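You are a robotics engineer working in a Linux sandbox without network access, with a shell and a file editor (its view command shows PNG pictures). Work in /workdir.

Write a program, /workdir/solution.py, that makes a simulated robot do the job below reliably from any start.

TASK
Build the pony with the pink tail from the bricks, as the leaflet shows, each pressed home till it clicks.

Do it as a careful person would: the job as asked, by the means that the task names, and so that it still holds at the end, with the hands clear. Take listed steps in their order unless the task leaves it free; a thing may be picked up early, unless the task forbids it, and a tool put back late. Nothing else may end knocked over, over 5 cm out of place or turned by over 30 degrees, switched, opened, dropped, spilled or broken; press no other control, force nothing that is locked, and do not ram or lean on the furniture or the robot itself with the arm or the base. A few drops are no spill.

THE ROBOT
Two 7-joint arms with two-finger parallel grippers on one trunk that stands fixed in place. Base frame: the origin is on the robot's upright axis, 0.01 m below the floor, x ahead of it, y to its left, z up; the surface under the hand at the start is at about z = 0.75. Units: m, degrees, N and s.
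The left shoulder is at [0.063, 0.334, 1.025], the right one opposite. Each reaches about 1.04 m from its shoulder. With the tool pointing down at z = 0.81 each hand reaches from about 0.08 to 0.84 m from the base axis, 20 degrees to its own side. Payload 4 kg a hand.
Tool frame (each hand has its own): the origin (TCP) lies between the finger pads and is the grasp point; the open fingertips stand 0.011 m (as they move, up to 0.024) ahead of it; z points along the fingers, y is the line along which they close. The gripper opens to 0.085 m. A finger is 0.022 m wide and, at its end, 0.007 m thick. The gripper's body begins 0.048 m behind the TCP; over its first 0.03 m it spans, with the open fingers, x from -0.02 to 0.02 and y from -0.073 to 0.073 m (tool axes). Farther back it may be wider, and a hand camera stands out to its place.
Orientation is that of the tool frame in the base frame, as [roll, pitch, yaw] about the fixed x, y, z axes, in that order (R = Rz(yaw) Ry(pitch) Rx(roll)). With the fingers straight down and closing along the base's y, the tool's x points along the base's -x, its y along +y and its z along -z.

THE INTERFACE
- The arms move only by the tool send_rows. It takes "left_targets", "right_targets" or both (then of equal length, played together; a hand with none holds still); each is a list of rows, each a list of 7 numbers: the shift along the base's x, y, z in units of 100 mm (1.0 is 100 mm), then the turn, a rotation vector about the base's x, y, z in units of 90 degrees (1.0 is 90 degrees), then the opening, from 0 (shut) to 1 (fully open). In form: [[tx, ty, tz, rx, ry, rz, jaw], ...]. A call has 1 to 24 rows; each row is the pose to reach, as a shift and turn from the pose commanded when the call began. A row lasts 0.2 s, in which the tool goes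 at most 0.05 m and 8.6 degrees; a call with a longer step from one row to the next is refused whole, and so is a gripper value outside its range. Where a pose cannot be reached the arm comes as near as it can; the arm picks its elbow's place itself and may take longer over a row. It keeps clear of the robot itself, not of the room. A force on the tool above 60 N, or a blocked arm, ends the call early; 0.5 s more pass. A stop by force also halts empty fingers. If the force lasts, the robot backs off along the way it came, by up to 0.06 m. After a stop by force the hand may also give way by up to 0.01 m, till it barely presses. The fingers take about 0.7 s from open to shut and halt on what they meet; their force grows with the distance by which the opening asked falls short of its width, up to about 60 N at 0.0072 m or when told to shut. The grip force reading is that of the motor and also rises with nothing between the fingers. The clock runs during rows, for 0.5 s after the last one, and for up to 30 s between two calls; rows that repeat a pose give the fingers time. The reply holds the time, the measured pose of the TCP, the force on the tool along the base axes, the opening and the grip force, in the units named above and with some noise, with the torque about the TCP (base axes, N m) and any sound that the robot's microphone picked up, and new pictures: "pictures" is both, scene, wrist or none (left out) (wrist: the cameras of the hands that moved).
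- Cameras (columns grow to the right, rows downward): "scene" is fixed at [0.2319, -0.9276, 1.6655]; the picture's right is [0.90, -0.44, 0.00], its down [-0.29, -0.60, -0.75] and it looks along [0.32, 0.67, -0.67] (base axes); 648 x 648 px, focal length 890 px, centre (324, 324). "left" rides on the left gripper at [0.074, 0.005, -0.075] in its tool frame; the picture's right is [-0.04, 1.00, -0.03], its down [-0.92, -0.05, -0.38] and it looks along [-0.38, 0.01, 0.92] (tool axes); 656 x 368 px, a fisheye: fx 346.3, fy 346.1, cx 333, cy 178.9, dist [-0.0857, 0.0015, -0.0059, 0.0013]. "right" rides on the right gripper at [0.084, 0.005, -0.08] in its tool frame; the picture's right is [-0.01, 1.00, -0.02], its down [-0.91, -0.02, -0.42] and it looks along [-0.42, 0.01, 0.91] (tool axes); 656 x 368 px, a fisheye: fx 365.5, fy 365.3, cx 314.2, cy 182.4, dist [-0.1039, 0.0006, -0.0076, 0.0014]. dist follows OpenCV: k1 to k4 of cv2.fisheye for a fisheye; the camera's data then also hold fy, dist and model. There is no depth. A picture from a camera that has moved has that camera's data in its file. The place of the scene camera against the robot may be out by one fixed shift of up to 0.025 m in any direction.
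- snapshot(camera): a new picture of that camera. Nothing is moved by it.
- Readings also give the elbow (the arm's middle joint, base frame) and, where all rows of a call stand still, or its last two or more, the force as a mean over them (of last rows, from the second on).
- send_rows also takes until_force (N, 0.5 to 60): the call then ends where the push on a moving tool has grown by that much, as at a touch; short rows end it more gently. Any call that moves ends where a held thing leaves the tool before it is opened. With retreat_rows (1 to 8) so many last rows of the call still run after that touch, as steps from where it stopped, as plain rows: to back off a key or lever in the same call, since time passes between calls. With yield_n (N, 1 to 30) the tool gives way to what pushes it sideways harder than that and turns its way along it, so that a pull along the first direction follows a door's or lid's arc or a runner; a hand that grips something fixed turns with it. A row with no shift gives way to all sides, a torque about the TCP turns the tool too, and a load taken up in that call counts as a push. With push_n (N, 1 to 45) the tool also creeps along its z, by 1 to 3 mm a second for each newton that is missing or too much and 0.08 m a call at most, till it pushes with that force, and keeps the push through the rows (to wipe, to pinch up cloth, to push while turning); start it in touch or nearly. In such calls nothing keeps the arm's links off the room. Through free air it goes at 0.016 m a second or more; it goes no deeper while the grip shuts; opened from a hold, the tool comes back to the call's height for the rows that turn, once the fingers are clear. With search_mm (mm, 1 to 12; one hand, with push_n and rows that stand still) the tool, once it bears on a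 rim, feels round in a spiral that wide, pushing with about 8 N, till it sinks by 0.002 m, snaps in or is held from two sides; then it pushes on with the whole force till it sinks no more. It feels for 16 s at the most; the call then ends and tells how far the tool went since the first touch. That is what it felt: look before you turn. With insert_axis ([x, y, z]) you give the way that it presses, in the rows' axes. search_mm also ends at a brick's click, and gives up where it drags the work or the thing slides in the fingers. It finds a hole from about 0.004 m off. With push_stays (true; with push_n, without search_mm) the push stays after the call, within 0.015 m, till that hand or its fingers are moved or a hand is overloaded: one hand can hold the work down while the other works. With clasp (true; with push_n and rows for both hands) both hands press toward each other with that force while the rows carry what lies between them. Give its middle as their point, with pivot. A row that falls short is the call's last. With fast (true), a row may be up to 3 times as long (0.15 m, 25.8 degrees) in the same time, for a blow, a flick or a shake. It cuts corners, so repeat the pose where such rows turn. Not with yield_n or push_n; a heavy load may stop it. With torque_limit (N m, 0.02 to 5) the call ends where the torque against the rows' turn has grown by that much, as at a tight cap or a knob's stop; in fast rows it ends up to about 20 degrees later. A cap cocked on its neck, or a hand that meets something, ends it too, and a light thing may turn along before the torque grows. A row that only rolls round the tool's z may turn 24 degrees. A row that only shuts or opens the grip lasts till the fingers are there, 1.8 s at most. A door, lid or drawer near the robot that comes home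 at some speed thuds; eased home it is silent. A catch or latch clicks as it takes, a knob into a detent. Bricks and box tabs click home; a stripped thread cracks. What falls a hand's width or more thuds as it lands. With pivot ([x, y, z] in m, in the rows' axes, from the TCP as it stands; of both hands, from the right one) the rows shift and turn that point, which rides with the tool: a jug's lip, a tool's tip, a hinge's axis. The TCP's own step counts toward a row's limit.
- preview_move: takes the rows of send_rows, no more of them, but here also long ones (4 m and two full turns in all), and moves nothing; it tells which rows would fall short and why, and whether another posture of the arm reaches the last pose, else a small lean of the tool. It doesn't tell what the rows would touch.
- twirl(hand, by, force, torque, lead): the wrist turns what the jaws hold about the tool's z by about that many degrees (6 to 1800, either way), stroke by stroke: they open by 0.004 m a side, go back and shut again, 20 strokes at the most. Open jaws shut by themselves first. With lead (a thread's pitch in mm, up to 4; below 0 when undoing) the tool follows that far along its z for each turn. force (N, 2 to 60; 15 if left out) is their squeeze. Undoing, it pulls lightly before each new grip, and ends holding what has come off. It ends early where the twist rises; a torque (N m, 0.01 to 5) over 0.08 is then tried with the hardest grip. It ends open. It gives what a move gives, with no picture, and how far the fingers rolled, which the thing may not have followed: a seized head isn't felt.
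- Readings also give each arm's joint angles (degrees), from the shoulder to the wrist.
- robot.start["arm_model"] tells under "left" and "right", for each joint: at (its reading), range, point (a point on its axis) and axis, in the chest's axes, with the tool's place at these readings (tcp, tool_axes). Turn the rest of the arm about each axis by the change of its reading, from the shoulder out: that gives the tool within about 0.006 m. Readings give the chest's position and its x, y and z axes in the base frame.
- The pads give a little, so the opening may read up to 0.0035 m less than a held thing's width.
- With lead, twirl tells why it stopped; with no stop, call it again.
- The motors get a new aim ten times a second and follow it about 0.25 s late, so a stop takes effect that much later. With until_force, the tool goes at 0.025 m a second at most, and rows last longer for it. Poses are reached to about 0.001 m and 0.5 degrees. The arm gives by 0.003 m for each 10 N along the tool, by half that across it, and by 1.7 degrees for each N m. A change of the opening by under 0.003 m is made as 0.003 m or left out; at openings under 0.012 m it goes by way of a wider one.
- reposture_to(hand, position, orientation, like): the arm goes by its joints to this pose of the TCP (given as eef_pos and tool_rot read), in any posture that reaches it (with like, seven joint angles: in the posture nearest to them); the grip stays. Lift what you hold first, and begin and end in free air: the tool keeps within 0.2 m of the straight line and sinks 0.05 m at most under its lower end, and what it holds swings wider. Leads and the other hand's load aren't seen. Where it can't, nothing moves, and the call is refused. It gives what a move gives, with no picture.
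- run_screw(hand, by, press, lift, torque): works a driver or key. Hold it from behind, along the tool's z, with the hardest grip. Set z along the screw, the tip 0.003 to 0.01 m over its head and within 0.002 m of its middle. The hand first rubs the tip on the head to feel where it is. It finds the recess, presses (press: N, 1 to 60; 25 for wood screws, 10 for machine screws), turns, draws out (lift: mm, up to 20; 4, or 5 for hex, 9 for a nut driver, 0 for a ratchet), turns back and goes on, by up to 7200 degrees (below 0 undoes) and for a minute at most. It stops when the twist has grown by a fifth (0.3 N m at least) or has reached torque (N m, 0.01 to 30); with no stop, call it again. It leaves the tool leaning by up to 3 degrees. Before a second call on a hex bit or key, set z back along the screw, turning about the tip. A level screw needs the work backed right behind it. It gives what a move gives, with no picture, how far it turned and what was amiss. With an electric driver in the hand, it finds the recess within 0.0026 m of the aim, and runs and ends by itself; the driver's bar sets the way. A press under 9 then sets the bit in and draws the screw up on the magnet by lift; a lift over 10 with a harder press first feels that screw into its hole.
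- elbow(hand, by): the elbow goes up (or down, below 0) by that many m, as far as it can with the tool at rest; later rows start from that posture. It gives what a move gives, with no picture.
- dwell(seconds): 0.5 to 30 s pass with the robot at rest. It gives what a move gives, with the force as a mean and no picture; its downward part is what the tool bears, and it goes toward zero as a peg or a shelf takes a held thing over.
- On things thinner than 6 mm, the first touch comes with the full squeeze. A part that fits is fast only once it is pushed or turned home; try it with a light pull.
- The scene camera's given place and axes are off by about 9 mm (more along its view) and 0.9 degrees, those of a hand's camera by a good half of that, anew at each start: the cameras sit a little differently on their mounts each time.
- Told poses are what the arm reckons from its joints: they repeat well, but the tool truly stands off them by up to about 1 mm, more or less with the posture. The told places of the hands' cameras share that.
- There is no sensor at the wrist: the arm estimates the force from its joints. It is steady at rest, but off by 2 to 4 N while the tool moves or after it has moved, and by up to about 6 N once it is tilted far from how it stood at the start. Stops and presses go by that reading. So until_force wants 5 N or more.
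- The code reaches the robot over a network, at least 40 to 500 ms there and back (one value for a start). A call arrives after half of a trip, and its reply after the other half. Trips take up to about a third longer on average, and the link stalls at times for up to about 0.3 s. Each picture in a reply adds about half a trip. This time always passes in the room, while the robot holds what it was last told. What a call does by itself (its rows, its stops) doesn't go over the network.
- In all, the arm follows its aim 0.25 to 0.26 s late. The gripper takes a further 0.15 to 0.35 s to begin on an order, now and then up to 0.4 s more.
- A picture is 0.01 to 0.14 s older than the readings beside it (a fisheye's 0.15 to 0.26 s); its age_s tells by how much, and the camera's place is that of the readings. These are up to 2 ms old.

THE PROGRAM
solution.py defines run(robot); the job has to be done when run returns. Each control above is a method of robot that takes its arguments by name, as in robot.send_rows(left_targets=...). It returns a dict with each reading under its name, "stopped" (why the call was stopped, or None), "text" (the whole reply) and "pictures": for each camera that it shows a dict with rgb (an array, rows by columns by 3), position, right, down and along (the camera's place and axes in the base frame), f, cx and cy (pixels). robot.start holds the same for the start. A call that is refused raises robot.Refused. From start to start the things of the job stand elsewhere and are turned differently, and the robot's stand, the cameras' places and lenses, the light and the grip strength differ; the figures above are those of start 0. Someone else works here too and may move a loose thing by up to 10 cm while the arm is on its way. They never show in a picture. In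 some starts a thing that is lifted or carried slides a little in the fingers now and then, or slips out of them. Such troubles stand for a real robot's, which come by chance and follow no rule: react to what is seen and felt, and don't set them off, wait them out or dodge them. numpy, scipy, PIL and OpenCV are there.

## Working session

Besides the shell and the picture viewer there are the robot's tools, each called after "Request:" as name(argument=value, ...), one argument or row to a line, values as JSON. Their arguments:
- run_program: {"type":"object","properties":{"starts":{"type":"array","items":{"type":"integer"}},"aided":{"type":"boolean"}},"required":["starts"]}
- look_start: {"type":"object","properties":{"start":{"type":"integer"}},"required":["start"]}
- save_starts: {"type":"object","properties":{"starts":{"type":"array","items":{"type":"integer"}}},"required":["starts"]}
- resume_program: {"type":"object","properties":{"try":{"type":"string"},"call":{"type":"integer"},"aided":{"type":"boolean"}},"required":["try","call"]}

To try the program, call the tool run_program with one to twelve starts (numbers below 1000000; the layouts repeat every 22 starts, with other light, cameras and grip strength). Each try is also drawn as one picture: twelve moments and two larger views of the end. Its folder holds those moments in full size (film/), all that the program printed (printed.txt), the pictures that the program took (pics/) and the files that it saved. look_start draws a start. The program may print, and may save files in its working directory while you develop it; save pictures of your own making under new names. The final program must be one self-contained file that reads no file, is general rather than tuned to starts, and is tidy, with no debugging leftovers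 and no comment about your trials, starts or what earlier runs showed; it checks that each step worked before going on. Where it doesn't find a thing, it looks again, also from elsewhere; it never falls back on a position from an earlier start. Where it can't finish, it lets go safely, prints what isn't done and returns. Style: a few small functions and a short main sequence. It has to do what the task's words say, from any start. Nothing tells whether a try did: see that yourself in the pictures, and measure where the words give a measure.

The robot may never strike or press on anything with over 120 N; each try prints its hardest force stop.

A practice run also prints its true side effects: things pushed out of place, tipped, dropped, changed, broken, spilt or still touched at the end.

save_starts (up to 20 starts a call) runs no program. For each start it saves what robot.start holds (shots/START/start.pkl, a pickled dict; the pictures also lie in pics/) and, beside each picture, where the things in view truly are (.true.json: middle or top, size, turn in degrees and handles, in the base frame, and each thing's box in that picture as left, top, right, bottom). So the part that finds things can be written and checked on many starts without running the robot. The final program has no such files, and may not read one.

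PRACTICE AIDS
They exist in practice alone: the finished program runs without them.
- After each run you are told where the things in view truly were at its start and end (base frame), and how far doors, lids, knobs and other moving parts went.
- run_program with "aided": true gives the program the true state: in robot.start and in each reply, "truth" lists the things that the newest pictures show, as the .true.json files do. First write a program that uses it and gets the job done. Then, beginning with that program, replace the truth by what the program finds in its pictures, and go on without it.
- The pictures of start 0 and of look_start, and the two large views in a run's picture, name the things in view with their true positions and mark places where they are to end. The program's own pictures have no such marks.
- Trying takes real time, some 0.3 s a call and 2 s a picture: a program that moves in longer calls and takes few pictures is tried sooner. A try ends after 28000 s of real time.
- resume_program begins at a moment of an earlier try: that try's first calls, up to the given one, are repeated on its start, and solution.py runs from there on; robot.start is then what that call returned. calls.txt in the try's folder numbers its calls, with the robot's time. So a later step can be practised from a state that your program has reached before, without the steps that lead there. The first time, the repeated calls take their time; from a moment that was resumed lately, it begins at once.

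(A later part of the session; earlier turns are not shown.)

Request:
run_program(
  starts=[168,169,170,171,172,173,174,175,176,177,178,179],
  aided=false,
)

```text
start 168: the program ran to its end; ended at 892 s after 456 calls; force stops 0; side effects: none; picture: runs/041_start168/film.png
truly, at the start (base frame, m): green base plate middle [0.708, -0.04, 0.745], turned -84.0 degrees; purple two-by-two brick middle [0.742, -0.282, 0.751], turned 76.0 degrees; purple two-by-two brick middle [0.776, 0.141, 0.751], turned 116.0 degrees; pink round brick middle [0.846, 0.251, 0.751], turned 116.0 degrees; white two-by-two brick middle [0.605, 0.265, 0.751], turned -49.0 degrees; white two-by-two brick middle [0.81, 0.048, 0.751], turned -79.0 degrees; pink round brick middle [0.854, 0.153, 0.751], turned 107.0 degrees; white two-by-six brick middle [0.625, 0.127, 0.751], turned 86.0 degrees; pink two-by-two sloped brick middle [0.572, -0.111, 0.751], turned -114.0 degrees; white two-by-two sloped brick middle [0.691, -0.394, 0.751], turned -91.0 degrees; teal two-by-two building plate middle [0.784, 0.259, 0.745], turned 107.0 degrees; white two-by-two brick middle [0.823, -0.331, 0.751], turned 57.0 degrees; yellow two-by-two building tile middle [0.728, 0.107, 0.743], turned -87.0 degrees; white two-by-two brick middle [0.56, -0.286, 0.751], turned 109.0 degrees; white two-by-three brick middle [0.573, -0.358, 0.751], turned 33.0 degrees; pink two-by-two sloped brick middle [0.535, -0.167, 0.751], turned -102.0 degrees
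truly, at the end (base frame, m): green base plate middle [0.706, -0.044, 0.745], turned -84.0 degrees; purple two-by-two brick middle [0.711, -0.092, 0.758], turned 96.0 degrees; purple two-by-two brick middle [0.704, -0.028, 0.758], turned 6.0 degrees; pink round brick middle [0.701, 0.004, 0.758], turned 96.0 degrees; white two-by-two brick middle [0.704, -0.028, 0.777], turned -84.0 degrees; white two-by-two brick middle [0.711, -0.092, 0.834], turned -84.0 degrees; pink round brick middle [0.701, 0.004, 0.777], turned 5.0 degrees; white two-by-six brick middle [0.707, -0.06, 0.796], turned 96.0 degrees; pink two-by-two sloped brick middle [0.701, 0.004, 0.796], turned 96.0 degrees; white two-by-two sloped brick middle [0.704, -0.028, 0.815], turned 96.0 degrees; teal two-by-two building plate middle [0.708, -0.06, 0.809], turned 6.0 degrees; white two-by-two brick middle [0.711, -0.092, 0.777], turned 96.0 degrees; yellow two-by-two building tile middle [0.708, -0.06, 0.813], turned -174.0 degrees; white two-by-two brick middle [0.711, -0.092, 0.815], turned -174.0 degrees; white two-by-three brick middle [0.711, -0.1, 0.854], turned 95.0 degrees; pink two-by-two sloped brick middle [0.711, -0.092, 0.873], turned 95.0 degrees
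The pony is built, with every piece pressed home.

start 169: the program ran to its end; ended at 1064 s after 485 calls; force stops 0; side effects: none; picture: runs/041_start169/film.png
truly, at the start (base frame, m): green base plate middle [0.687, -0.152, 0.744], turned -134.0 degrees; purple two-by-two brick middle [0.607, -0.282, 0.751], turned 98.0 degrees; purple two-by-two brick middle [0.609, 0.223, 0.751], turned 71.0 degrees; pink round brick middle [0.774, -0.337, 0.751], turned 103.0 degrees; white two-by-two brick middle [0.68, -0.362, 0.751], turned -69.0 degrees; white two-by-two brick middle [0.506, -0.343, 0.751], turned -117.0 degrees; pink round brick middle [0.679, -0.019, 0.751], turned 46.0 degrees; white two-by-six brick middle [0.531, 0.067, 0.751], turned 86.0 degrees; pink two-by-two sloped brick middle [0.656, 0.096, 0.751], turned -72.0 degrees; white two-by-two sloped brick middle [0.766, 0.058, 0.751], turned -101.0 degrees; teal two-by-two building plate middle [0.681, 0.223, 0.744], turned 72.0 degrees; white two-by-two brick middle [0.649, 0.153, 0.751], turned 89.0 degrees; yellow two-by-two building tile middle [0.718, 0.149, 0.742], turned -93.0 degrees; white two-by-two brick middle [0.525, -0.402, 0.751], turned 98.0 degrees; white two-by-three brick middle [0.725, -0.284, 0.751], turned 160.0 degrees; pink two-by-two sloped brick middle [0.599, -0.353, 0.751], turned -117.0 degrees
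truly, at the end (base frame, m): green base plate middle [0.693, -0.147, 0.744], turned -134.0 degrees; purple two-by-two brick middle [0.66, -0.181, 0.757], turned 136.0 degrees; purple two-by-two brick middle [0.704, -0.135, 0.757], turned 46.0 degrees; pink round brick middle [0.727, -0.112, 0.776], turned 136.0 degrees; white two-by-two brick middle [0.704, -0.135, 0.776], turned -44.0 degrees; white two-by-two brick middle [0.66, -0.181, 0.776], turned -44.0 degrees; pink round brick middle [0.727, -0.112, 0.757], turned 46.0 degrees; white two-by-six brick middle [0.682, -0.158, 0.795], turned 46.0 degrees; pink two-by-two sloped brick middle [0.66, -0.182, 0.872], turned 46.0 degrees; white two-by-two sloped brick middle [0.704, -0.135, 0.815], turned 46.0 degrees; teal two-by-two building plate middle [0.682, -0.158, 0.808], turned 46.0 degrees; white two-by-two brick middle [0.66, -0.182, 0.834], turned 136.0 degrees; yellow two-by-two building tile middle [0.682, -0.158, 0.813], turned 136.0 degrees; white two-by-two brick middle [0.66, -0.181, 0.815], turned 136.0 degrees; white two-by-three brick middle [0.655, -0.187, 0.853], turned 46.0 degrees; pink two-by-two sloped brick middle [0.727, -0.112, 0.795], turned 46.0 degrees
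The pony is built, with every piece pressed home.

start 170: the program ran to its end; ended at 1026 s after 527 calls; force stops 0; side effects: none; picture: runs/041_start170/film.png
truly, at the start (base frame, m): green base plate middle [0.738, -0.086, 0.736], turned -99.0 degrees; purple two-by-two brick middle [0.65, -0.227, 0.742], turned 100.0 degrees; purple two-by-two brick middle [0.567, -0.372, 0.742], turned 110.0 degrees; pink round brick middle [0.814, -0.342, 0.742], turned 109.0 degrees; white two-by-two brick middle [0.609, 0.21, 0.742], turned -117.0 degrees; white two-by-two brick middle [0.608, -0.304, 0.742], turned -84.0 degrees; pink round brick middle [0.539, -0.231, 0.742], turned 65.0 degrees; white two-by-six brick middle [0.594, -0.013, 0.742], turned 76.0 degrees; pink two-by-two sloped brick middle [0.833, 0.179, 0.742], turned -79.0 degrees; white two-by-two sloped brick middle [0.738, -0.317, 0.742], turned -93.0 degrees; teal two-by-two building plate middle [0.721, 0.154, 0.736], turned 61.0 degrees; white two-by-two brick middle [0.744, 0.222, 0.742], turned 75.0 degrees; yellow two-by-two building tile middle [0.696, 0.24, 0.734], turned -118.0 degrees; white two-by-two brick middle [0.637, -0.157, 0.742], turned 80.0 degrees; white two-by-three brick middle [0.73, -0.214, 0.742], turned -108.0 degrees; pink two-by-two sloped brick middle [0.777, 0.098, 0.742], turned -80.0 degrees
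truly, at the end (base frame, m): green base plate middle [0.681, -0.088, 0.736], turned -113.0 degrees; purple two-by-two brick middle [0.688, -0.073, 0.748], turned 157.0 degrees; purple two-by-two brick middle [0.663, -0.132, 0.748], turned 157.0 degrees; pink round brick middle [0.7, -0.044, 0.768], turned 157.0 degrees; white two-by-two brick middle [0.663, -0.132, 0.806], turned -113.0 degrees; white two-by-two brick middle [0.663, -0.132, 0.768], turned -113.0 degrees; pink round brick middle [0.7, -0.044, 0.748], turned 67.0 degrees; white two-by-six brick middle [0.675, -0.103, 0.787], turned 67.0 degrees; pink two-by-two sloped brick middle [0.663, -0.132, 0.864], turned 67.0 degrees; white two-by-two sloped brick middle [0.688, -0.073, 0.806], turned 67.0 degrees; teal two-by-two building plate middle [0.675, -0.103, 0.8], turned 67.0 degrees; white two-by-two brick middle [0.663, -0.132, 0.825], turned 67.0 degrees; yellow two-by-two building tile middle [0.675, -0.103, 0.804], turned 157.0 degrees; white two-by-two brick middle [0.688, -0.073, 0.768], turned 157.0 degrees; white two-by-three brick middle [0.66, -0.14, 0.844], turned -113.0 degrees; pink two-by-two sloped brick middle [0.7, -0.044, 0.787], turned 67.0 degrees
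The pony is built, with every piece pressed home.

start 171: the program ran to its end; ended at 1373 s after 569 calls; force stops 0; side effects: none; picture: runs/041_start171/film.png
truly, at the start (base frame, m): green base plate middle [0.726, -0.054, 0.744], turned -102.0 degrees; purple two-by-two brick middle [0.9, 0.167, 0.75], turned 104.0 degrees; purple two-by-two brick middle [0.655, -0.158, 0.75], turned 96.0 degrees; pink round brick middle [0.708, -0.172, 0.75], turned 85.0 degrees; white two-by-two brick middle [0.763, -0.337, 0.75], turned -124.0 degrees; white two-by-two brick middle [0.677, -0.325, 0.75], turned -70.0 degrees; pink round brick middle [0.671, -0.239, 0.75], turned 135.0 degrees; white two-by-six brick middle [0.64, 0.169, 0.75], turned 73.0 degrees; pink two-by-two sloped brick middle [0.72, -0.247, 0.75], turned -101.0 degrees; white two-by-two sloped brick middle [0.542, 0.123, 0.75], turned -94.0 degrees; teal two-by-two building plate middle [0.696, 0.287, 0.744], turned 83.0 degrees; white two-by-two brick middle [0.542, 0.01, 0.75], turned 111.0 degrees; yellow two-by-two building tile middle [0.726, 0.211, 0.742], turned -108.0 degrees; white two-by-two brick middle [0.582, -0.225, 0.75], turned 138.0 degrees; white two-by-three brick middle [0.529, -0.181, 0.75], turned -91.0 degrees; pink two-by-two sloped brick middle [0.844, 0.305, 0.75], turned -65.0 degrees
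truly, at the end (base frame, m): green base plate middle [0.672, -0.051, 0.744], turned -120.0 degrees; purple two-by-two brick middle [0.648, -0.092, 0.757], turned 60.0 degrees; purple two-by-two brick middle [0.68, -0.037, 0.757], turned 150.0 degrees; pink round brick middle [0.696, -0.009, 0.757], turned 60.0 degrees; white two-by-two brick middle [0.648, -0.093, 0.814], turned -30.0 degrees; white two-by-two brick middle [0.648, -0.092, 0.776], turned -120.0 degrees; white two-by-six brick middle [0.664, -0.065, 0.795], turned 60.0 degrees; pink two-by-two sloped brick middle [0.696, -0.009, 0.795], turned 60.0 degrees; white two-by-two sloped brick middle [0.68, -0.037, 0.814], turned 60.0 degrees; white two-by-two brick middle [0.68, -0.037, 0.776], turned 150.0 degrees; yellow two-by-two building tile middle [0.664, -0.065, 0.812], turned -30.0 degrees; white two-by-two brick middle [0.648, -0.093, 0.833], turned 150.0 degrees; white two-by-three brick middle [0.644, -0.1, 0.853], turned -120.0 degrees; pink two-by-two sloped brick middle [0.648, -0.093, 0.872], turned 60.0 degrees; yellow round brick middle [0.637, -0.096, 0.891], turned 12.0 degrees; blue round brick middle [0.634, -0.038, 0.757], turned 18.0 degrees
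Trying again: the fingers missed the white 2x6 brick.
The pony is built, with every piece pressed home.

start 172: the program ran to its end; ended at 1134 s after 575 calls; force stops 0; side effects: none; picture: runs/041_start172/film.png
truly, at the start (base frame, m): green base plate middle [0.689, -0.115, 0.743], turned -77.0 degrees; purple two-by-two brick middle [0.748, -0.368, 0.749], turned 81.0 degrees; purple two-by-two brick middle [0.538, -0.197, 0.749], turned 108.0 degrees; pink round brick middle [0.557, -0.407, 0.749], turned 98.0 degrees; white two-by-two brick middle [0.813, 0.067, 0.749], turned -84.0 degrees; white two-by-two brick middle [0.713, -0.244, 0.749], turned -89.0 degrees; pink round brick middle [0.938, 0.175, 0.749], turned 88.0 degrees; white two-by-six brick middle [0.662, 0.069, 0.749], turned 71.0 degrees; pink two-by-two sloped brick middle [0.543, -0.133, 0.749], turned -58.0 degrees; white two-by-two sloped brick middle [0.731, 0.091, 0.749], turned -86.0 degrees; teal two-by-two building plate middle [0.804, 0.187, 0.743], turned 97.0 degrees; white two-by-two brick middle [0.635, 0.155, 0.749], turned 88.0 degrees; yellow two-by-two building tile middle [0.652, 0.215, 0.741], turned -102.0 degrees; white two-by-two brick middle [0.619, -0.301, 0.749], turned 97.0 degrees; white two-by-three brick middle [0.75, 0.212, 0.749], turned -94.0 degrees; pink two-by-two sloped brick middle [0.552, 0.13, 0.749], turned -69.0 degrees
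truly, at the end (base frame, m): green base plate middle [0.657, -0.118, 0.743], turned -81.0 degrees; purple two-by-two brick middle [0.664, -0.166, 0.756], turned 99.0 degrees; purple two-by-two brick middle [0.654, -0.103, 0.756], turned 99.0 degrees; pink round brick middle [0.65, -0.071, 0.756], turned 99.0 degrees; white two-by-two brick middle [0.654, -0.103, 0.775], turned -171.0 degrees; white two-by-two brick middle [0.664, -0.166, 0.775], turned -81.0 degrees; pink round brick middle [0.65, -0.071, 0.775], turned 9.0 degrees; white two-by-six brick middle [0.659, -0.134, 0.794], turned 99.0 degrees; pink two-by-two sloped brick middle [0.65, -0.071, 0.794], turned 99.0 degrees; white two-by-two sloped brick middle [0.654, -0.103, 0.813], turned 99.0 degrees; teal two-by-two building plate middle [0.659, -0.134, 0.807], turned 9.0 degrees; white two-by-two brick middle [0.664, -0.166, 0.832], turned 99.0 degrees; yellow two-by-two building tile middle [0.659, -0.134, 0.811], turned -171.0 degrees; white two-by-two brick middle [0.664, -0.166, 0.813], turned -171.0 degrees; white two-by-three brick middle [0.665, -0.174, 0.852], turned -81.0 degrees; pink two-by-two sloped brick middle [0.664, -0.166, 0.871], turned 99.0 degrees
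The pony is built, with every piece pressed home.

start 173: the program ran to its end; ended at 1067 s after 535 calls; force stops 0; side effects: none; picture: runs/041_start173/film.png
truly, at the start (base frame, m): green base plate middle [0.755, -0.011, 0.753], turned -81.0 degrees; purple two-by-two brick middle [0.768, 0.175, 0.76], turned 108.0 degrees; purple two-by-two brick middle [0.627, 0.277, 0.76], turned 64.0 degrees; pink round brick middle [0.541, 0.265, 0.76], turned 58.0 degrees; white two-by-two brick middle [0.667, -0.228, 0.76], turned -84.0 degrees; white two-by-two brick middle [0.817, -0.147, 0.76], turned -125.0 degrees; pink round brick middle [0.787, -0.225, 0.76], turned 106.0 degrees; white two-by-six brick middle [0.585, 0.097, 0.76], turned 117.0 degrees; pink two-by-two sloped brick middle [0.687, 0.174, 0.76], turned -56.0 degrees; white two-by-two sloped brick middle [0.727, -0.232, 0.76], turned -90.0 degrees; teal two-by-two building plate middle [0.695, 0.275, 0.753], turned 94.0 degrees; white two-by-two brick middle [0.594, -0.3, 0.76], turned 110.0 degrees; yellow two-by-two building tile middle [0.687, 0.355, 0.751], turned -91.0 degrees; white two-by-two brick middle [0.828, 0.34, 0.76], turned 93.0 degrees; white two-by-three brick middle [0.594, -0.201, 0.76], turned 2.0 degrees; pink two-by-two sloped brick middle [0.597, -0.059, 0.76], turned -84.0 degrees
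truly, at the end (base frame, m): green base plate middle [0.729, -0.012, 0.753], turned -88.0 degrees; purple two-by-two brick middle [0.729, 0.004, 0.766], turned 2.0 degrees; purple two-by-two brick middle [0.731, -0.06, 0.766], turned 2.0 degrees; pink round brick middle [0.728, 0.036, 0.786], turned 2.0 degrees; white two-by-two brick middle [0.731, -0.06, 0.785], turned -88.0 degrees; white two-by-two brick middle [0.731, -0.06, 0.824], turned -88.0 degrees; pink round brick middle [0.728, 0.036, 0.766], turned 92.0 degrees; white two-by-six brick middle [0.73, -0.028, 0.805], turned 92.0 degrees; pink two-by-two sloped brick middle [0.731, -0.06, 0.882], turned 92.0 degrees; white two-by-two sloped brick middle [0.729, 0.004, 0.824], turned 92.0 degrees; teal two-by-two building plate middle [0.73, -0.028, 0.817], turned 92.0 degrees; white two-by-two brick middle [0.731, -0.06, 0.843], turned -178.0 degrees; yellow two-by-two building tile middle [0.73, -0.028, 0.822], turned -178.0 degrees; white two-by-two brick middle [0.729, 0.004, 0.785], turned 2.0 degrees; white two-by-three brick middle [0.731, -0.068, 0.862], turned -88.0 degrees; pink two-by-two sloped brick middle [0.728, 0.036, 0.805], turned 92.0 degrees
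The pony is built, with every piece pressed home.

start 174: the program ran to its end; ended at 1085 s after 560 calls; force stops 0; side effects: none; picture: runs/041_start174/film.png
truly, at the start (base frame, m): green base plate middle [0.724, 0.022, 0.753], turned -69.0 degrees; purple two-by-two brick middle [0.737, 0.194, 0.76], turned 127.0 degrees; purple two-by-two brick middle [0.665, -0.127, 0.76], turned 68.0 degrees; pink round brick middle [0.759, -0.115, 0.76], turned 92.0 degrees; white two-by-two brick middle [0.756, -0.29, 0.76], turned -70.0 degrees; white two-by-two brick middle [0.569, -0.157, 0.76], turned -103.0 degrees; pink round brick middle [0.759, -0.199, 0.76], turned 87.0 degrees; white two-by-six brick middle [0.626, 0.23, 0.76], turned 100.0 degrees; pink two-by-two sloped brick middle [0.667, -0.265, 0.76], turned -137.0 degrees; white two-by-two sloped brick middle [0.803, 0.321, 0.76], turned -58.0 degrees; teal two-by-two building plate middle [0.738, 0.33, 0.753], turned 73.0 degrees; white two-by-two brick middle [0.637, 0.355, 0.76], turned 107.0 degrees; yellow two-by-two building tile middle [0.538, 0.256, 0.751], turned -117.0 degrees; white two-by-two brick middle [0.658, -0.196, 0.76], turned 87.0 degrees; white two-by-three brick middle [0.675, 0.148, 0.76], turned 78.0 degrees; pink two-by-two sloped brick middle [0.619, -0.101, 0.76], turned -45.0 degrees
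truly, at the end (base frame, m): green base plate middle [0.683, 0.002, 0.753], turned -85.0 degrees; purple two-by-two brick middle [0.687, -0.046, 0.766], turned 5.0 degrees; purple two-by-two brick middle [0.681, 0.018, 0.766], turned 4.0 degrees; pink round brick middle [0.679, 0.05, 0.785], turned 95.0 degrees; white two-by-two brick middle [0.686, -0.046, 0.843], turned 4.0 degrees; white two-by-two brick middle [0.681, 0.018, 0.785], turned -176.0 degrees; pink round brick middle [0.679, 0.05, 0.766], turned 95.0 degrees; white two-by-six brick middle [0.684, -0.014, 0.805], turned 94.0 degrees; pink two-by-two sloped brick middle [0.679, 0.05, 0.805], turned 95.0 degrees; white two-by-two sloped brick middle [0.681, 0.018, 0.824], turned 95.0 degrees; teal two-by-two building plate middle [0.684, -0.014, 0.817], turned 5.0 degrees; white two-by-two brick middle [0.687, -0.046, 0.824], turned 4.0 degrees; yellow two-by-two building tile middle [0.684, -0.014, 0.822], turned 94.0 degrees; white two-by-two brick middle [0.687, -0.046, 0.785], turned 95.0 degrees; white two-by-three brick middle [0.687, -0.054, 0.862], turned 94.0 degrees; pink two-by-two sloped brick middle [0.686, -0.046, 0.881], turned 94.0 degrees
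The pony is built, with every piece pressed home.

start 175: the program ran to its end; ended at 1054 s after 513 calls; force stops 0; side effects: none; picture: runs/041_start175/film.png
truly, at the start (base frame, m): green base plate middle [0.681, -0.048, 0.746], turned -77.0 degrees; purple two-by-two brick middle [0.859, -0.174, 0.752], turned 97.0 degrees; purple two-by-two brick middle [0.727, -0.164, 0.752], turned 74.0 degrees; pink round brick middle [0.82, 0.087, 0.752], turned 76.0 degrees; white two-by-two brick middle [0.741, -0.354, 0.752], turned -120.0 degrees; white two-by-two brick middle [0.537, -0.235, 0.752], turned -114.0 degrees; pink round brick middle [0.706, -0.264, 0.752], turned 79.0 degrees; white two-by-six brick middle [0.654, 0.127, 0.752], turned 79.0 degrees; pink two-by-two sloped brick middle [0.721, 0.271, 0.752], turned -74.0 degrees; white two-by-two sloped brick middle [0.682, -0.368, 0.752], turned -120.0 degrees; teal two-by-two building plate middle [0.656, 0.268, 0.746], turned 86.0 degrees; white two-by-two brick middle [0.808, 0.174, 0.752], turned 119.0 degrees; yellow two-by-two building tile middle [0.713, 0.137, 0.743], turned -112.0 degrees; white two-by-two brick middle [0.642, -0.267, 0.752], turned 100.0 degrees; white two-by-three brick middle [0.771, -0.211, 0.752], turned -115.0 degrees; pink two-by-two sloped brick middle [0.549, 0.198, 0.752], turned -107.0 degrees
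truly, at the end (base frame, m): green base plate middle [0.683, -0.048, 0.746], turned -78.0 degrees; purple two-by-two brick middle [0.693, -0.095, 0.758], turned 102.0 degrees; purple two-by-two brick middle [0.68, -0.032, 0.758], turned 12.0 degrees; pink round brick middle [0.673, -0.001, 0.778], turned 12.0 degrees; white two-by-two brick middle [0.693, -0.095, 0.835], turned -78.0 degrees; white two-by-two brick middle [0.68, -0.032, 0.778], turned -168.0 degrees; pink round brick middle [0.673, -0.001, 0.758], turned 102.0 degrees; white two-by-six brick middle [0.686, -0.064, 0.797], turned 102.0 degrees; pink two-by-two sloped brick middle [0.694, -0.095, 0.874], turned 102.0 degrees; white two-by-two sloped brick middle [0.68, -0.032, 0.816], turned 102.0 degrees; teal two-by-two building plate middle [0.686, -0.064, 0.81], turned 12.0 degrees; white two-by-two brick middle [0.693, -0.095, 0.816], turned 12.0 degrees; yellow two-by-two building tile middle [0.686, -0.064, 0.814], turned 102.0 degrees; white two-by-two brick middle [0.693, -0.095, 0.778], turned 102.0 degrees; white two-by-three brick middle [0.695, -0.103, 0.854], turned -78.0 degrees; pink two-by-two sloped brick middle [0.673, -0.001, 0.797], turned 102.0 degrees
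Trying again: the blue 1x1 round brick slipped out of the fingers.
The pony is built, with every piece pressed home.

start 176: the program ran to its end; ended at 1153 s after 561 calls; force stops 0; side effects: none; picture: runs/041_start176/film.png
truly, at the start (base frame, m): green base plate middle [0.673, -0.129, 0.755], turned -108.0 degrees; purple two-by-two brick middle [0.603, 0.186, 0.762], turned 122.0 degrees; purple two-by-two brick middle [0.729, 0.243, 0.762], turned 70.0 degrees; pink round brick middle [0.536, -0.188, 0.762], turned 96.0 degrees; white two-by-two brick middle [0.687, -0.253, 0.762], turned -85.0 degrees; white two-by-two brick middle [0.523, 0.147, 0.762], turned -86.0 degrees; pink round brick middle [0.71, 0.042, 0.762], turned 78.0 degrees; white two-by-six brick middle [0.661, 0.125, 0.762], turned 79.0 degrees; pink two-by-two sloped brick middle [0.607, -0.391, 0.762], turned -87.0 degrees; white two-by-two sloped brick middle [0.531, -0.288, 0.762], turned -75.0 degrees; teal two-by-two building plate middle [0.714, 0.099, 0.755], turned 55.0 degrees; white two-by-two brick middle [0.513, -0.387, 0.762], turned 64.0 degrees; yellow two-by-two building tile middle [0.658, 0.029, 0.753], turned -78.0 degrees; white two-by-two brick middle [0.835, 0.226, 0.762], turned 91.0 degrees; white two-by-three brick middle [0.534, 0.088, 0.762], turned 175.0 degrees; pink two-by-two sloped brick middle [0.669, 0.227, 0.762], turned -98.0 degrees
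truly, at the end (base frame, m): green base plate middle [0.675, -0.132, 0.755], turned -107.0 degrees; purple two-by-two brick middle [0.679, -0.117, 0.768], turned 163.0 degrees; purple two-by-two brick middle [0.661, -0.178, 0.768], turned 73.0 degrees; pink round brick middle [0.689, -0.086, 0.768], turned 163.0 degrees; white two-by-two brick middle [0.661, -0.178, 0.826], turned -107.0 degrees; white two-by-two brick middle [0.661, -0.178, 0.787], turned -107.0 degrees; pink round brick middle [0.689, -0.086, 0.787], turned 73.0 degrees; white two-by-six brick middle [0.67, -0.147, 0.806], turned 73.0 degrees; pink two-by-two sloped brick middle [0.689, -0.086, 0.806], turned 73.0 degrees; white two-by-two sloped brick middle [0.68, -0.117, 0.826], turned 73.0 degrees; teal two-by-two building plate middle [0.67, -0.147, 0.819], turned 73.0 degrees; white two-by-two brick middle [0.679, -0.117, 0.787], turned 163.0 degrees; yellow two-by-two building tile middle [0.67, -0.147, 0.824], turned 73.0 degrees; white two-by-two brick middle [0.661, -0.178, 0.845], turned 73.0 degrees; white two-by-three brick middle [0.659, -0.186, 0.864], turned 73.0 degrees; pink two-by-two sloped brick middle [0.661, -0.178, 0.883], turned 73.0 degrees
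Trying again: the fingers missed the white 2x6 brick.
The pony is built, with every piece pressed home.

start 177: the program ran to its end; ended at 1150 s after 537 calls; force stops 0; side effects: none; picture: runs/041_start177/film.png
truly, at the start (base frame, m): green base plate middle [0.684, 0.017, 0.736], turned -95.0 degrees; purple two-by-two brick middle [0.505, 0.315, 0.743], turned 96.0 degrees; purple two-by-two brick middle [0.859, -0.251, 0.743], turned 115.0 degrees; pink round brick middle [0.538, -0.156, 0.743], turned 99.0 degrees; white two-by-two brick middle [0.656, -0.129, 0.743], turned -39.0 degrees; white two-by-two brick middle [0.811, -0.084, 0.743], turned -89.0 degrees; pink round brick middle [0.562, -0.083, 0.743], turned 127.0 degrees; white two-by-six brick middle [0.629, 0.175, 0.743], turned 80.0 degrees; pink two-by-two sloped brick middle [0.543, 0.189, 0.743], turned -81.0 degrees; white two-by-two sloped brick middle [0.768, 0.226, 0.743], turned -82.0 degrees; teal two-by-two building plate middle [0.649, 0.284, 0.736], turned 109.0 degrees; white two-by-two brick middle [0.697, 0.163, 0.743], turned 81.0 degrees; yellow two-by-two building tile middle [0.753, 0.14, 0.734], turned -85.0 degrees; white two-by-two brick middle [0.586, -0.199, 0.743], turned 58.0 degrees; white two-by-three brick middle [0.789, -0.293, 0.743], turned -84.0 degrees; pink two-by-two sloped brick middle [0.82, -0.148, 0.743], turned -107.0 degrees
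truly, at the end (base frame, m): green base plate middle [0.684, 0.017, 0.736], turned -94.0 degrees; purple two-by-two brick middle [0.68, -0.031, 0.749], turned 86.0 degrees; purple two-by-two brick middle [0.685, 0.033, 0.749], turned 176.0 degrees; pink round brick middle [0.687, 0.065, 0.768], turned 176.0 degrees; white two-by-two brick middle [0.685, 0.033, 0.768], turned -4.0 degrees; white two-by-two brick middle [0.681, -0.031, 0.807], turned -4.0 degrees; pink round brick middle [0.687, 0.065, 0.749], turned 176.0 degrees; white two-by-six brick middle [0.683, 0.001, 0.787], turned 86.0 degrees; pink two-by-two sloped brick middle [0.687, 0.065, 0.787], turned 86.0 degrees; white two-by-two sloped brick middle [0.685, 0.033, 0.807], turned 86.0 degrees; teal two-by-two building plate middle [0.683, 0.001, 0.8], turned 86.0 degrees; white two-by-two brick middle [0.681, -0.031, 0.826], turned 176.0 degrees; yellow two-by-two building tile middle [0.683, 0.001, 0.805], turned -94.0 degrees; white two-by-two brick middle [0.68, -0.031, 0.768], turned 86.0 degrees; white two-by-three brick middle [0.68, -0.039, 0.845], turned -94.0 degrees; pink two-by-two sloped brick middle [0.681, -0.031, 0.864], turned 86.0 degrees
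The pony is built, with every piece pressed home.

start 178: the program ran to its end; ended at 977 s after 483 calls; force stops 0; side effects: none; picture: runs/041_start178/film.png
truly, at the start (base frame, m): green base plate middle [0.663, -0.081, 0.751], turned -89.0 degrees; purple two-by-two brick middle [0.595, -0.367, 0.757], turned 86.0 degrees; purple two-by-two brick middle [0.684, 0.196, 0.757], turned 94.0 degrees; pink round brick middle [0.749, -0.343, 0.757], turned 82.0 degrees; white two-by-two brick middle [0.529, 0.123, 0.757], turned -79.0 degrees; white two-by-two brick middle [0.541, -0.129, 0.757], turned -101.0 degrees; pink round brick middle [0.665, -0.26, 0.757], turned 84.0 degrees; white two-by-six brick middle [0.575, 0.012, 0.757], turned 65.0 degrees; pink two-by-two sloped brick middle [0.632, 0.131, 0.757], turned -91.0 degrees; white two-by-two sloped brick middle [0.7, -0.219, 0.757], turned -77.0 degrees; teal two-by-two building plate middle [0.784, 0.162, 0.751], turned 100.0 degrees; white two-by-two brick middle [0.712, 0.081, 0.757], turned 38.0 degrees; yellow two-by-two building tile middle [0.688, 0.259, 0.749], turned -78.0 degrees; white two-by-two brick middle [0.622, -0.418, 0.757], turned 88.0 degrees; white two-by-three brick middle [0.577, -0.288, 0.757], turned -101.0 degrees; pink two-by-two sloped brick middle [0.764, 0.112, 0.757], turned -86.0 degrees
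truly, at the end (base frame, m): green base plate middle [0.661, -0.077, 0.751], turned -88.0 degrees; purple two-by-two brick middle [0.662, -0.125, 0.764], turned -178.0 degrees; purple two-by-two brick middle [0.66, -0.061, 0.764], turned 2.0 degrees; pink round brick middle [0.659, -0.03, 0.764], turned 92.0 degrees; white two-by-two brick middle [0.66, -0.061, 0.783], turned 2.0 degrees; white two-by-two brick middle [0.662, -0.125, 0.783], turned -88.0 degrees; pink round brick middle [0.659, -0.03, 0.783], turned 91.0 degrees; white two-by-six brick middle [0.661, -0.093, 0.802], turned 92.0 degrees; pink two-by-two sloped brick middle [0.659, -0.03, 0.802], turned 92.0 degrees; white two-by-two sloped brick middle [0.66, -0.061, 0.822], turned 92.0 degrees; teal two-by-two building plate middle [0.661, -0.093, 0.815], turned 92.0 degrees; white two-by-two brick middle [0.662, -0.125, 0.841], turned 2.0 degrees; yellow two-by-two building tile middle [0.661, -0.093, 0.819], turned -178.0 degrees; white two-by-two brick middle [0.662, -0.125, 0.821], turned -178.0 degrees; white two-by-three brick middle [0.662, -0.133, 0.86], turned -88.0 degrees; pink two-by-two sloped brick middle [0.662, -0.125, 0.879], turned 91.0 degrees
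The pony is built, with every piece pressed home.

start 179: the program ran to its end; ended at 1078 s after 474 calls; force stops 0; side effects: none; picture: runs/041_start179/film.png
truly, at the start (base frame, m): green base plate middle [0.686, -0.086, 0.736], turned -86.0 degrees; purple two-by-two brick middle [0.529, -0.095, 0.743], turned 71.0 degrees; purple two-by-two brick middle [0.755, 0.229, 0.743], turned 88.0 degrees; pink round brick middle [0.54, -0.014, 0.743], turned 89.0 degrees; white two-by-two brick middle [0.522, -0.4, 0.743], turned -43.0 degrees; white two-by-two brick middle [0.681, -0.231, 0.743], turned -98.0 degrees; pink round brick middle [0.737, -0.291, 0.743], turned 123.0 degrees; white two-by-six brick middle [0.672, 0.092, 0.743], turned 71.0 degrees; pink two-by-two sloped brick middle [0.535, -0.268, 0.743], turned -40.0 degrees; white two-by-two sloped brick middle [0.8, -0.032, 0.743], turned -91.0 degrees; teal two-by-two building plate middle [0.763, 0.148, 0.736], turned 133.0 degrees; white two-by-two brick middle [0.84, 0.147, 0.743], turned 101.0 degrees; yellow two-by-two building tile middle [0.709, 0.183, 0.734], turned -129.0 degrees; white two-by-two brick middle [0.583, -0.171, 0.743], turned 75.0 degrees; white two-by-three brick middle [0.755, -0.205, 0.743], turned -175.0 degrees; pink two-by-two sloped brick middle [0.771, -0.38, 0.743], turned -123.0 degrees
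truly, at the end (base frame, m): green base plate middle [0.677, -0.085, 0.736], turned -86.0 degrees; purple two-by-two brick middle [0.676, -0.069, 0.749], turned 4.0 degrees; purple two-by-two brick middle [0.681, -0.133, 0.749], turned 94.0 degrees; pink round brick middle [0.673, -0.037, 0.749], turned 4.0 degrees; white two-by-two brick middle [0.681, -0.133, 0.807], turned 94.0 degrees; white two-by-two brick middle [0.681, -0.133, 0.768], turned -86.0 degrees; pink round brick middle [0.673, -0.037, 0.768], turned -176.0 degrees; white two-by-six brick middle [0.678, -0.101, 0.788], turned 94.0 degrees; pink two-by-two sloped brick middle [0.673, -0.037, 0.787], turned 94.0 degrees; white two-by-two sloped brick middle [0.676, -0.069, 0.807], turned 94.0 degrees; teal two-by-two building plate middle [0.678, -0.101, 0.8], turned -176.0 degrees; white two-by-two brick middle [0.681, -0.133, 0.826], turned 94.0 degrees; yellow two-by-two building tile middle [0.678, -0.101, 0.805], turned 94.0 degrees; white two-by-two brick middle [0.676, -0.069, 0.768], turned -176.0 degrees; white two-by-three brick middle [0.682, -0.141, 0.845], turned 94.0 degrees; pink two-by-two sloped brick middle [0.681, -0.133, 0.864], turned 94.0 degrees
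The pony is built, with every piece pressed home.
```

```bash
cd /workdir && python dev/endcheck.py '041_*' 0 6 && cp m.png m1.png && python dev/endcheck.py '041_*' 6 12; head -5 runs/041_start168/calls.txt | cut -c1-250; for d in runs/041_*; do echo $d $(grep -o -i click $d/calls.txt | wc -l) $(grep -o -i pop $d/calls.txt | wc -l); done; cmp solution.py runs/041_start168/solution.py && echo same
```

```text
1 7.1 s reposture_to
2 13.9 s reposture_to
3 17.9 s send_rows
4 18.9 s send_rows
5 23.2 s send_rows
runs/041_start168 0 0
runs/041_start169 0 0
runs/041_start170 0 0
runs/041_start171 0 0
runs/041_start172 0 0
runs/041_start173 0 0
runs/041_start174 0 0
runs/041_start175 0 0
runs/041_start176 0 0
runs/041_start177 0 0
runs/041_start178 0 0
runs/041_start179 0 0
same
```

View /workdir/m1.png

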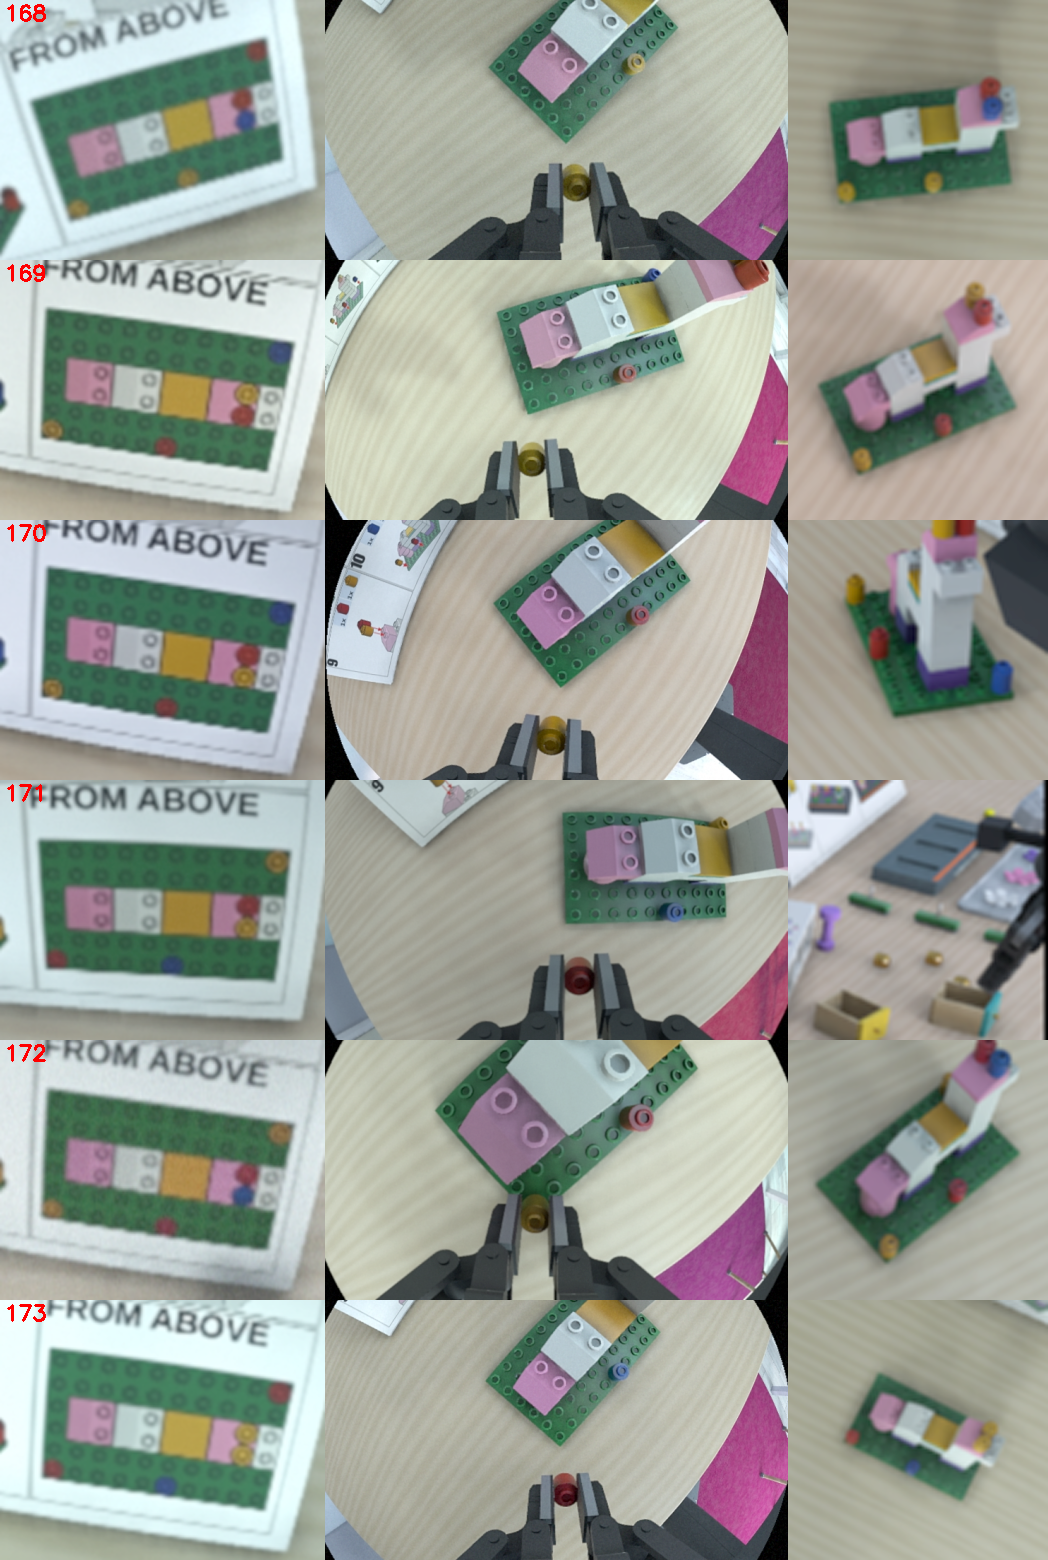

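View /workdir/m.png

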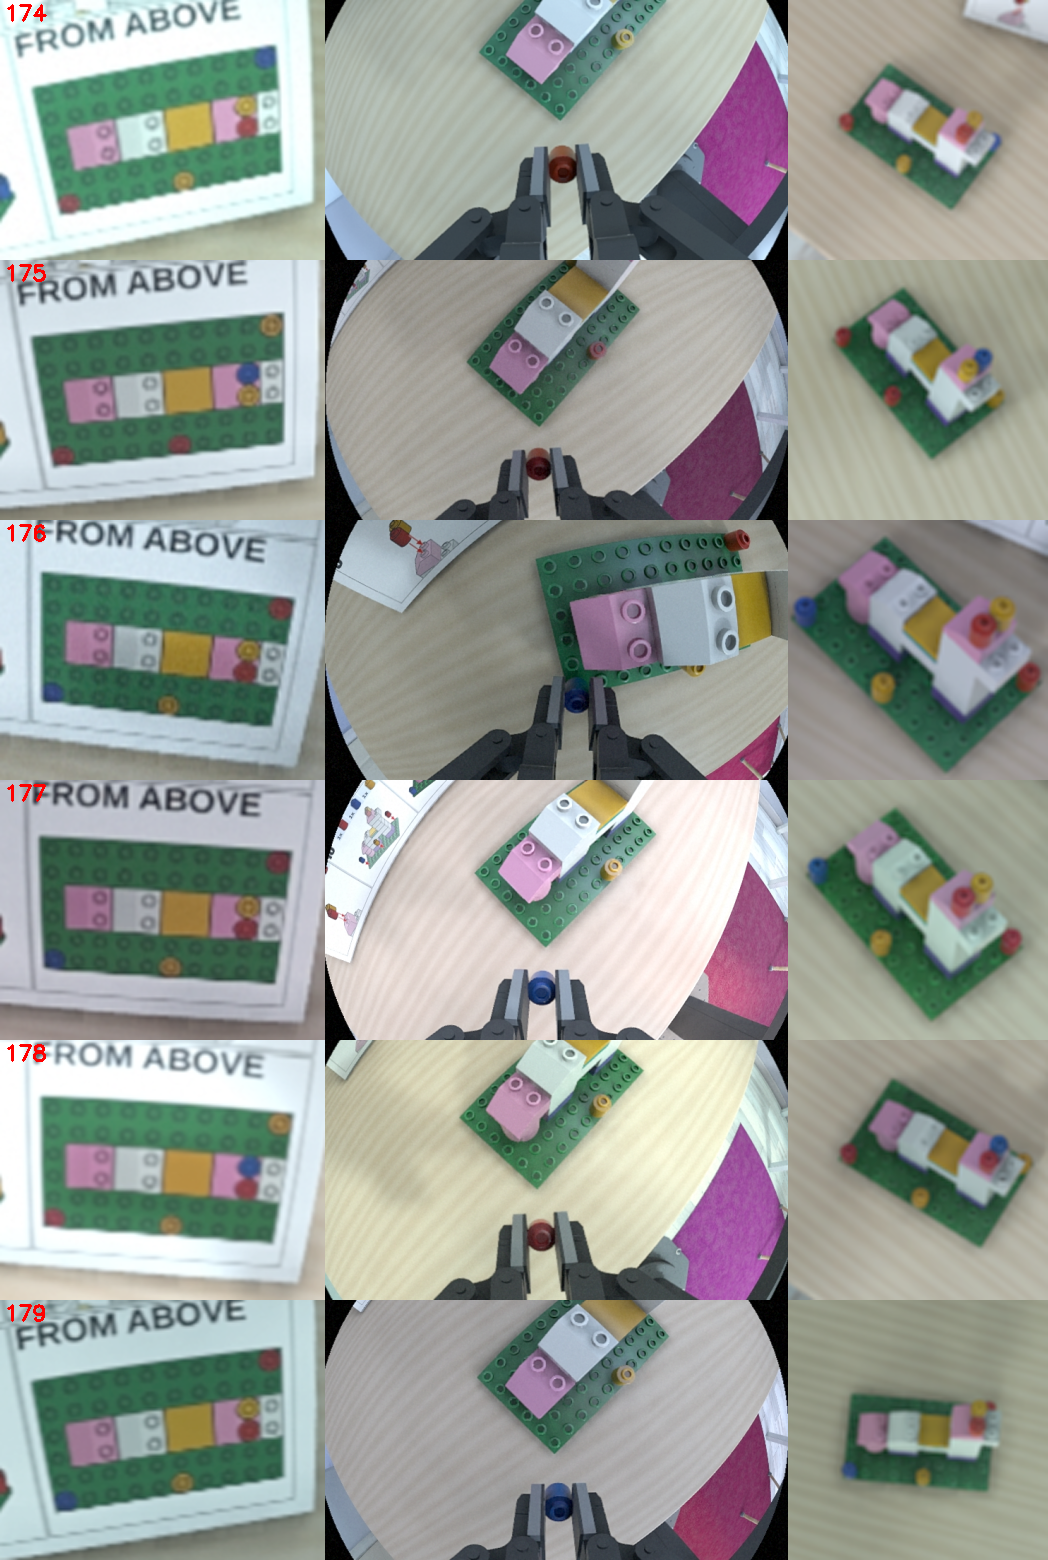

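```bash
cd /workdir && python - <<'E'
import glob,cv2,numpy as np
rows=[]
for s in (168,171,173):
    fs=sorted(glob.glob(f'runs/041_start{s}/pics/*.png'),key=lambda f:int(f.split('/')[-1].split('_')[0]))[-12:]
    ims=[cv2.resize(cv2.imread(f),(328,184),interpolation=cv2.INTER_AREA) for f in fs]
    for im,f in zip(ims,fs): cv2.putText(im,f"{s} {f.split('/')[-1][:-4]}",(4,16),0,0.5,(0,0,255),1)
    rows+= [np.hstack(ims[:6]),np.hstack(ims[6:])]
cv2.imwrite('m.png',np.vstack(rows))
E
```

```text
(no output)
```

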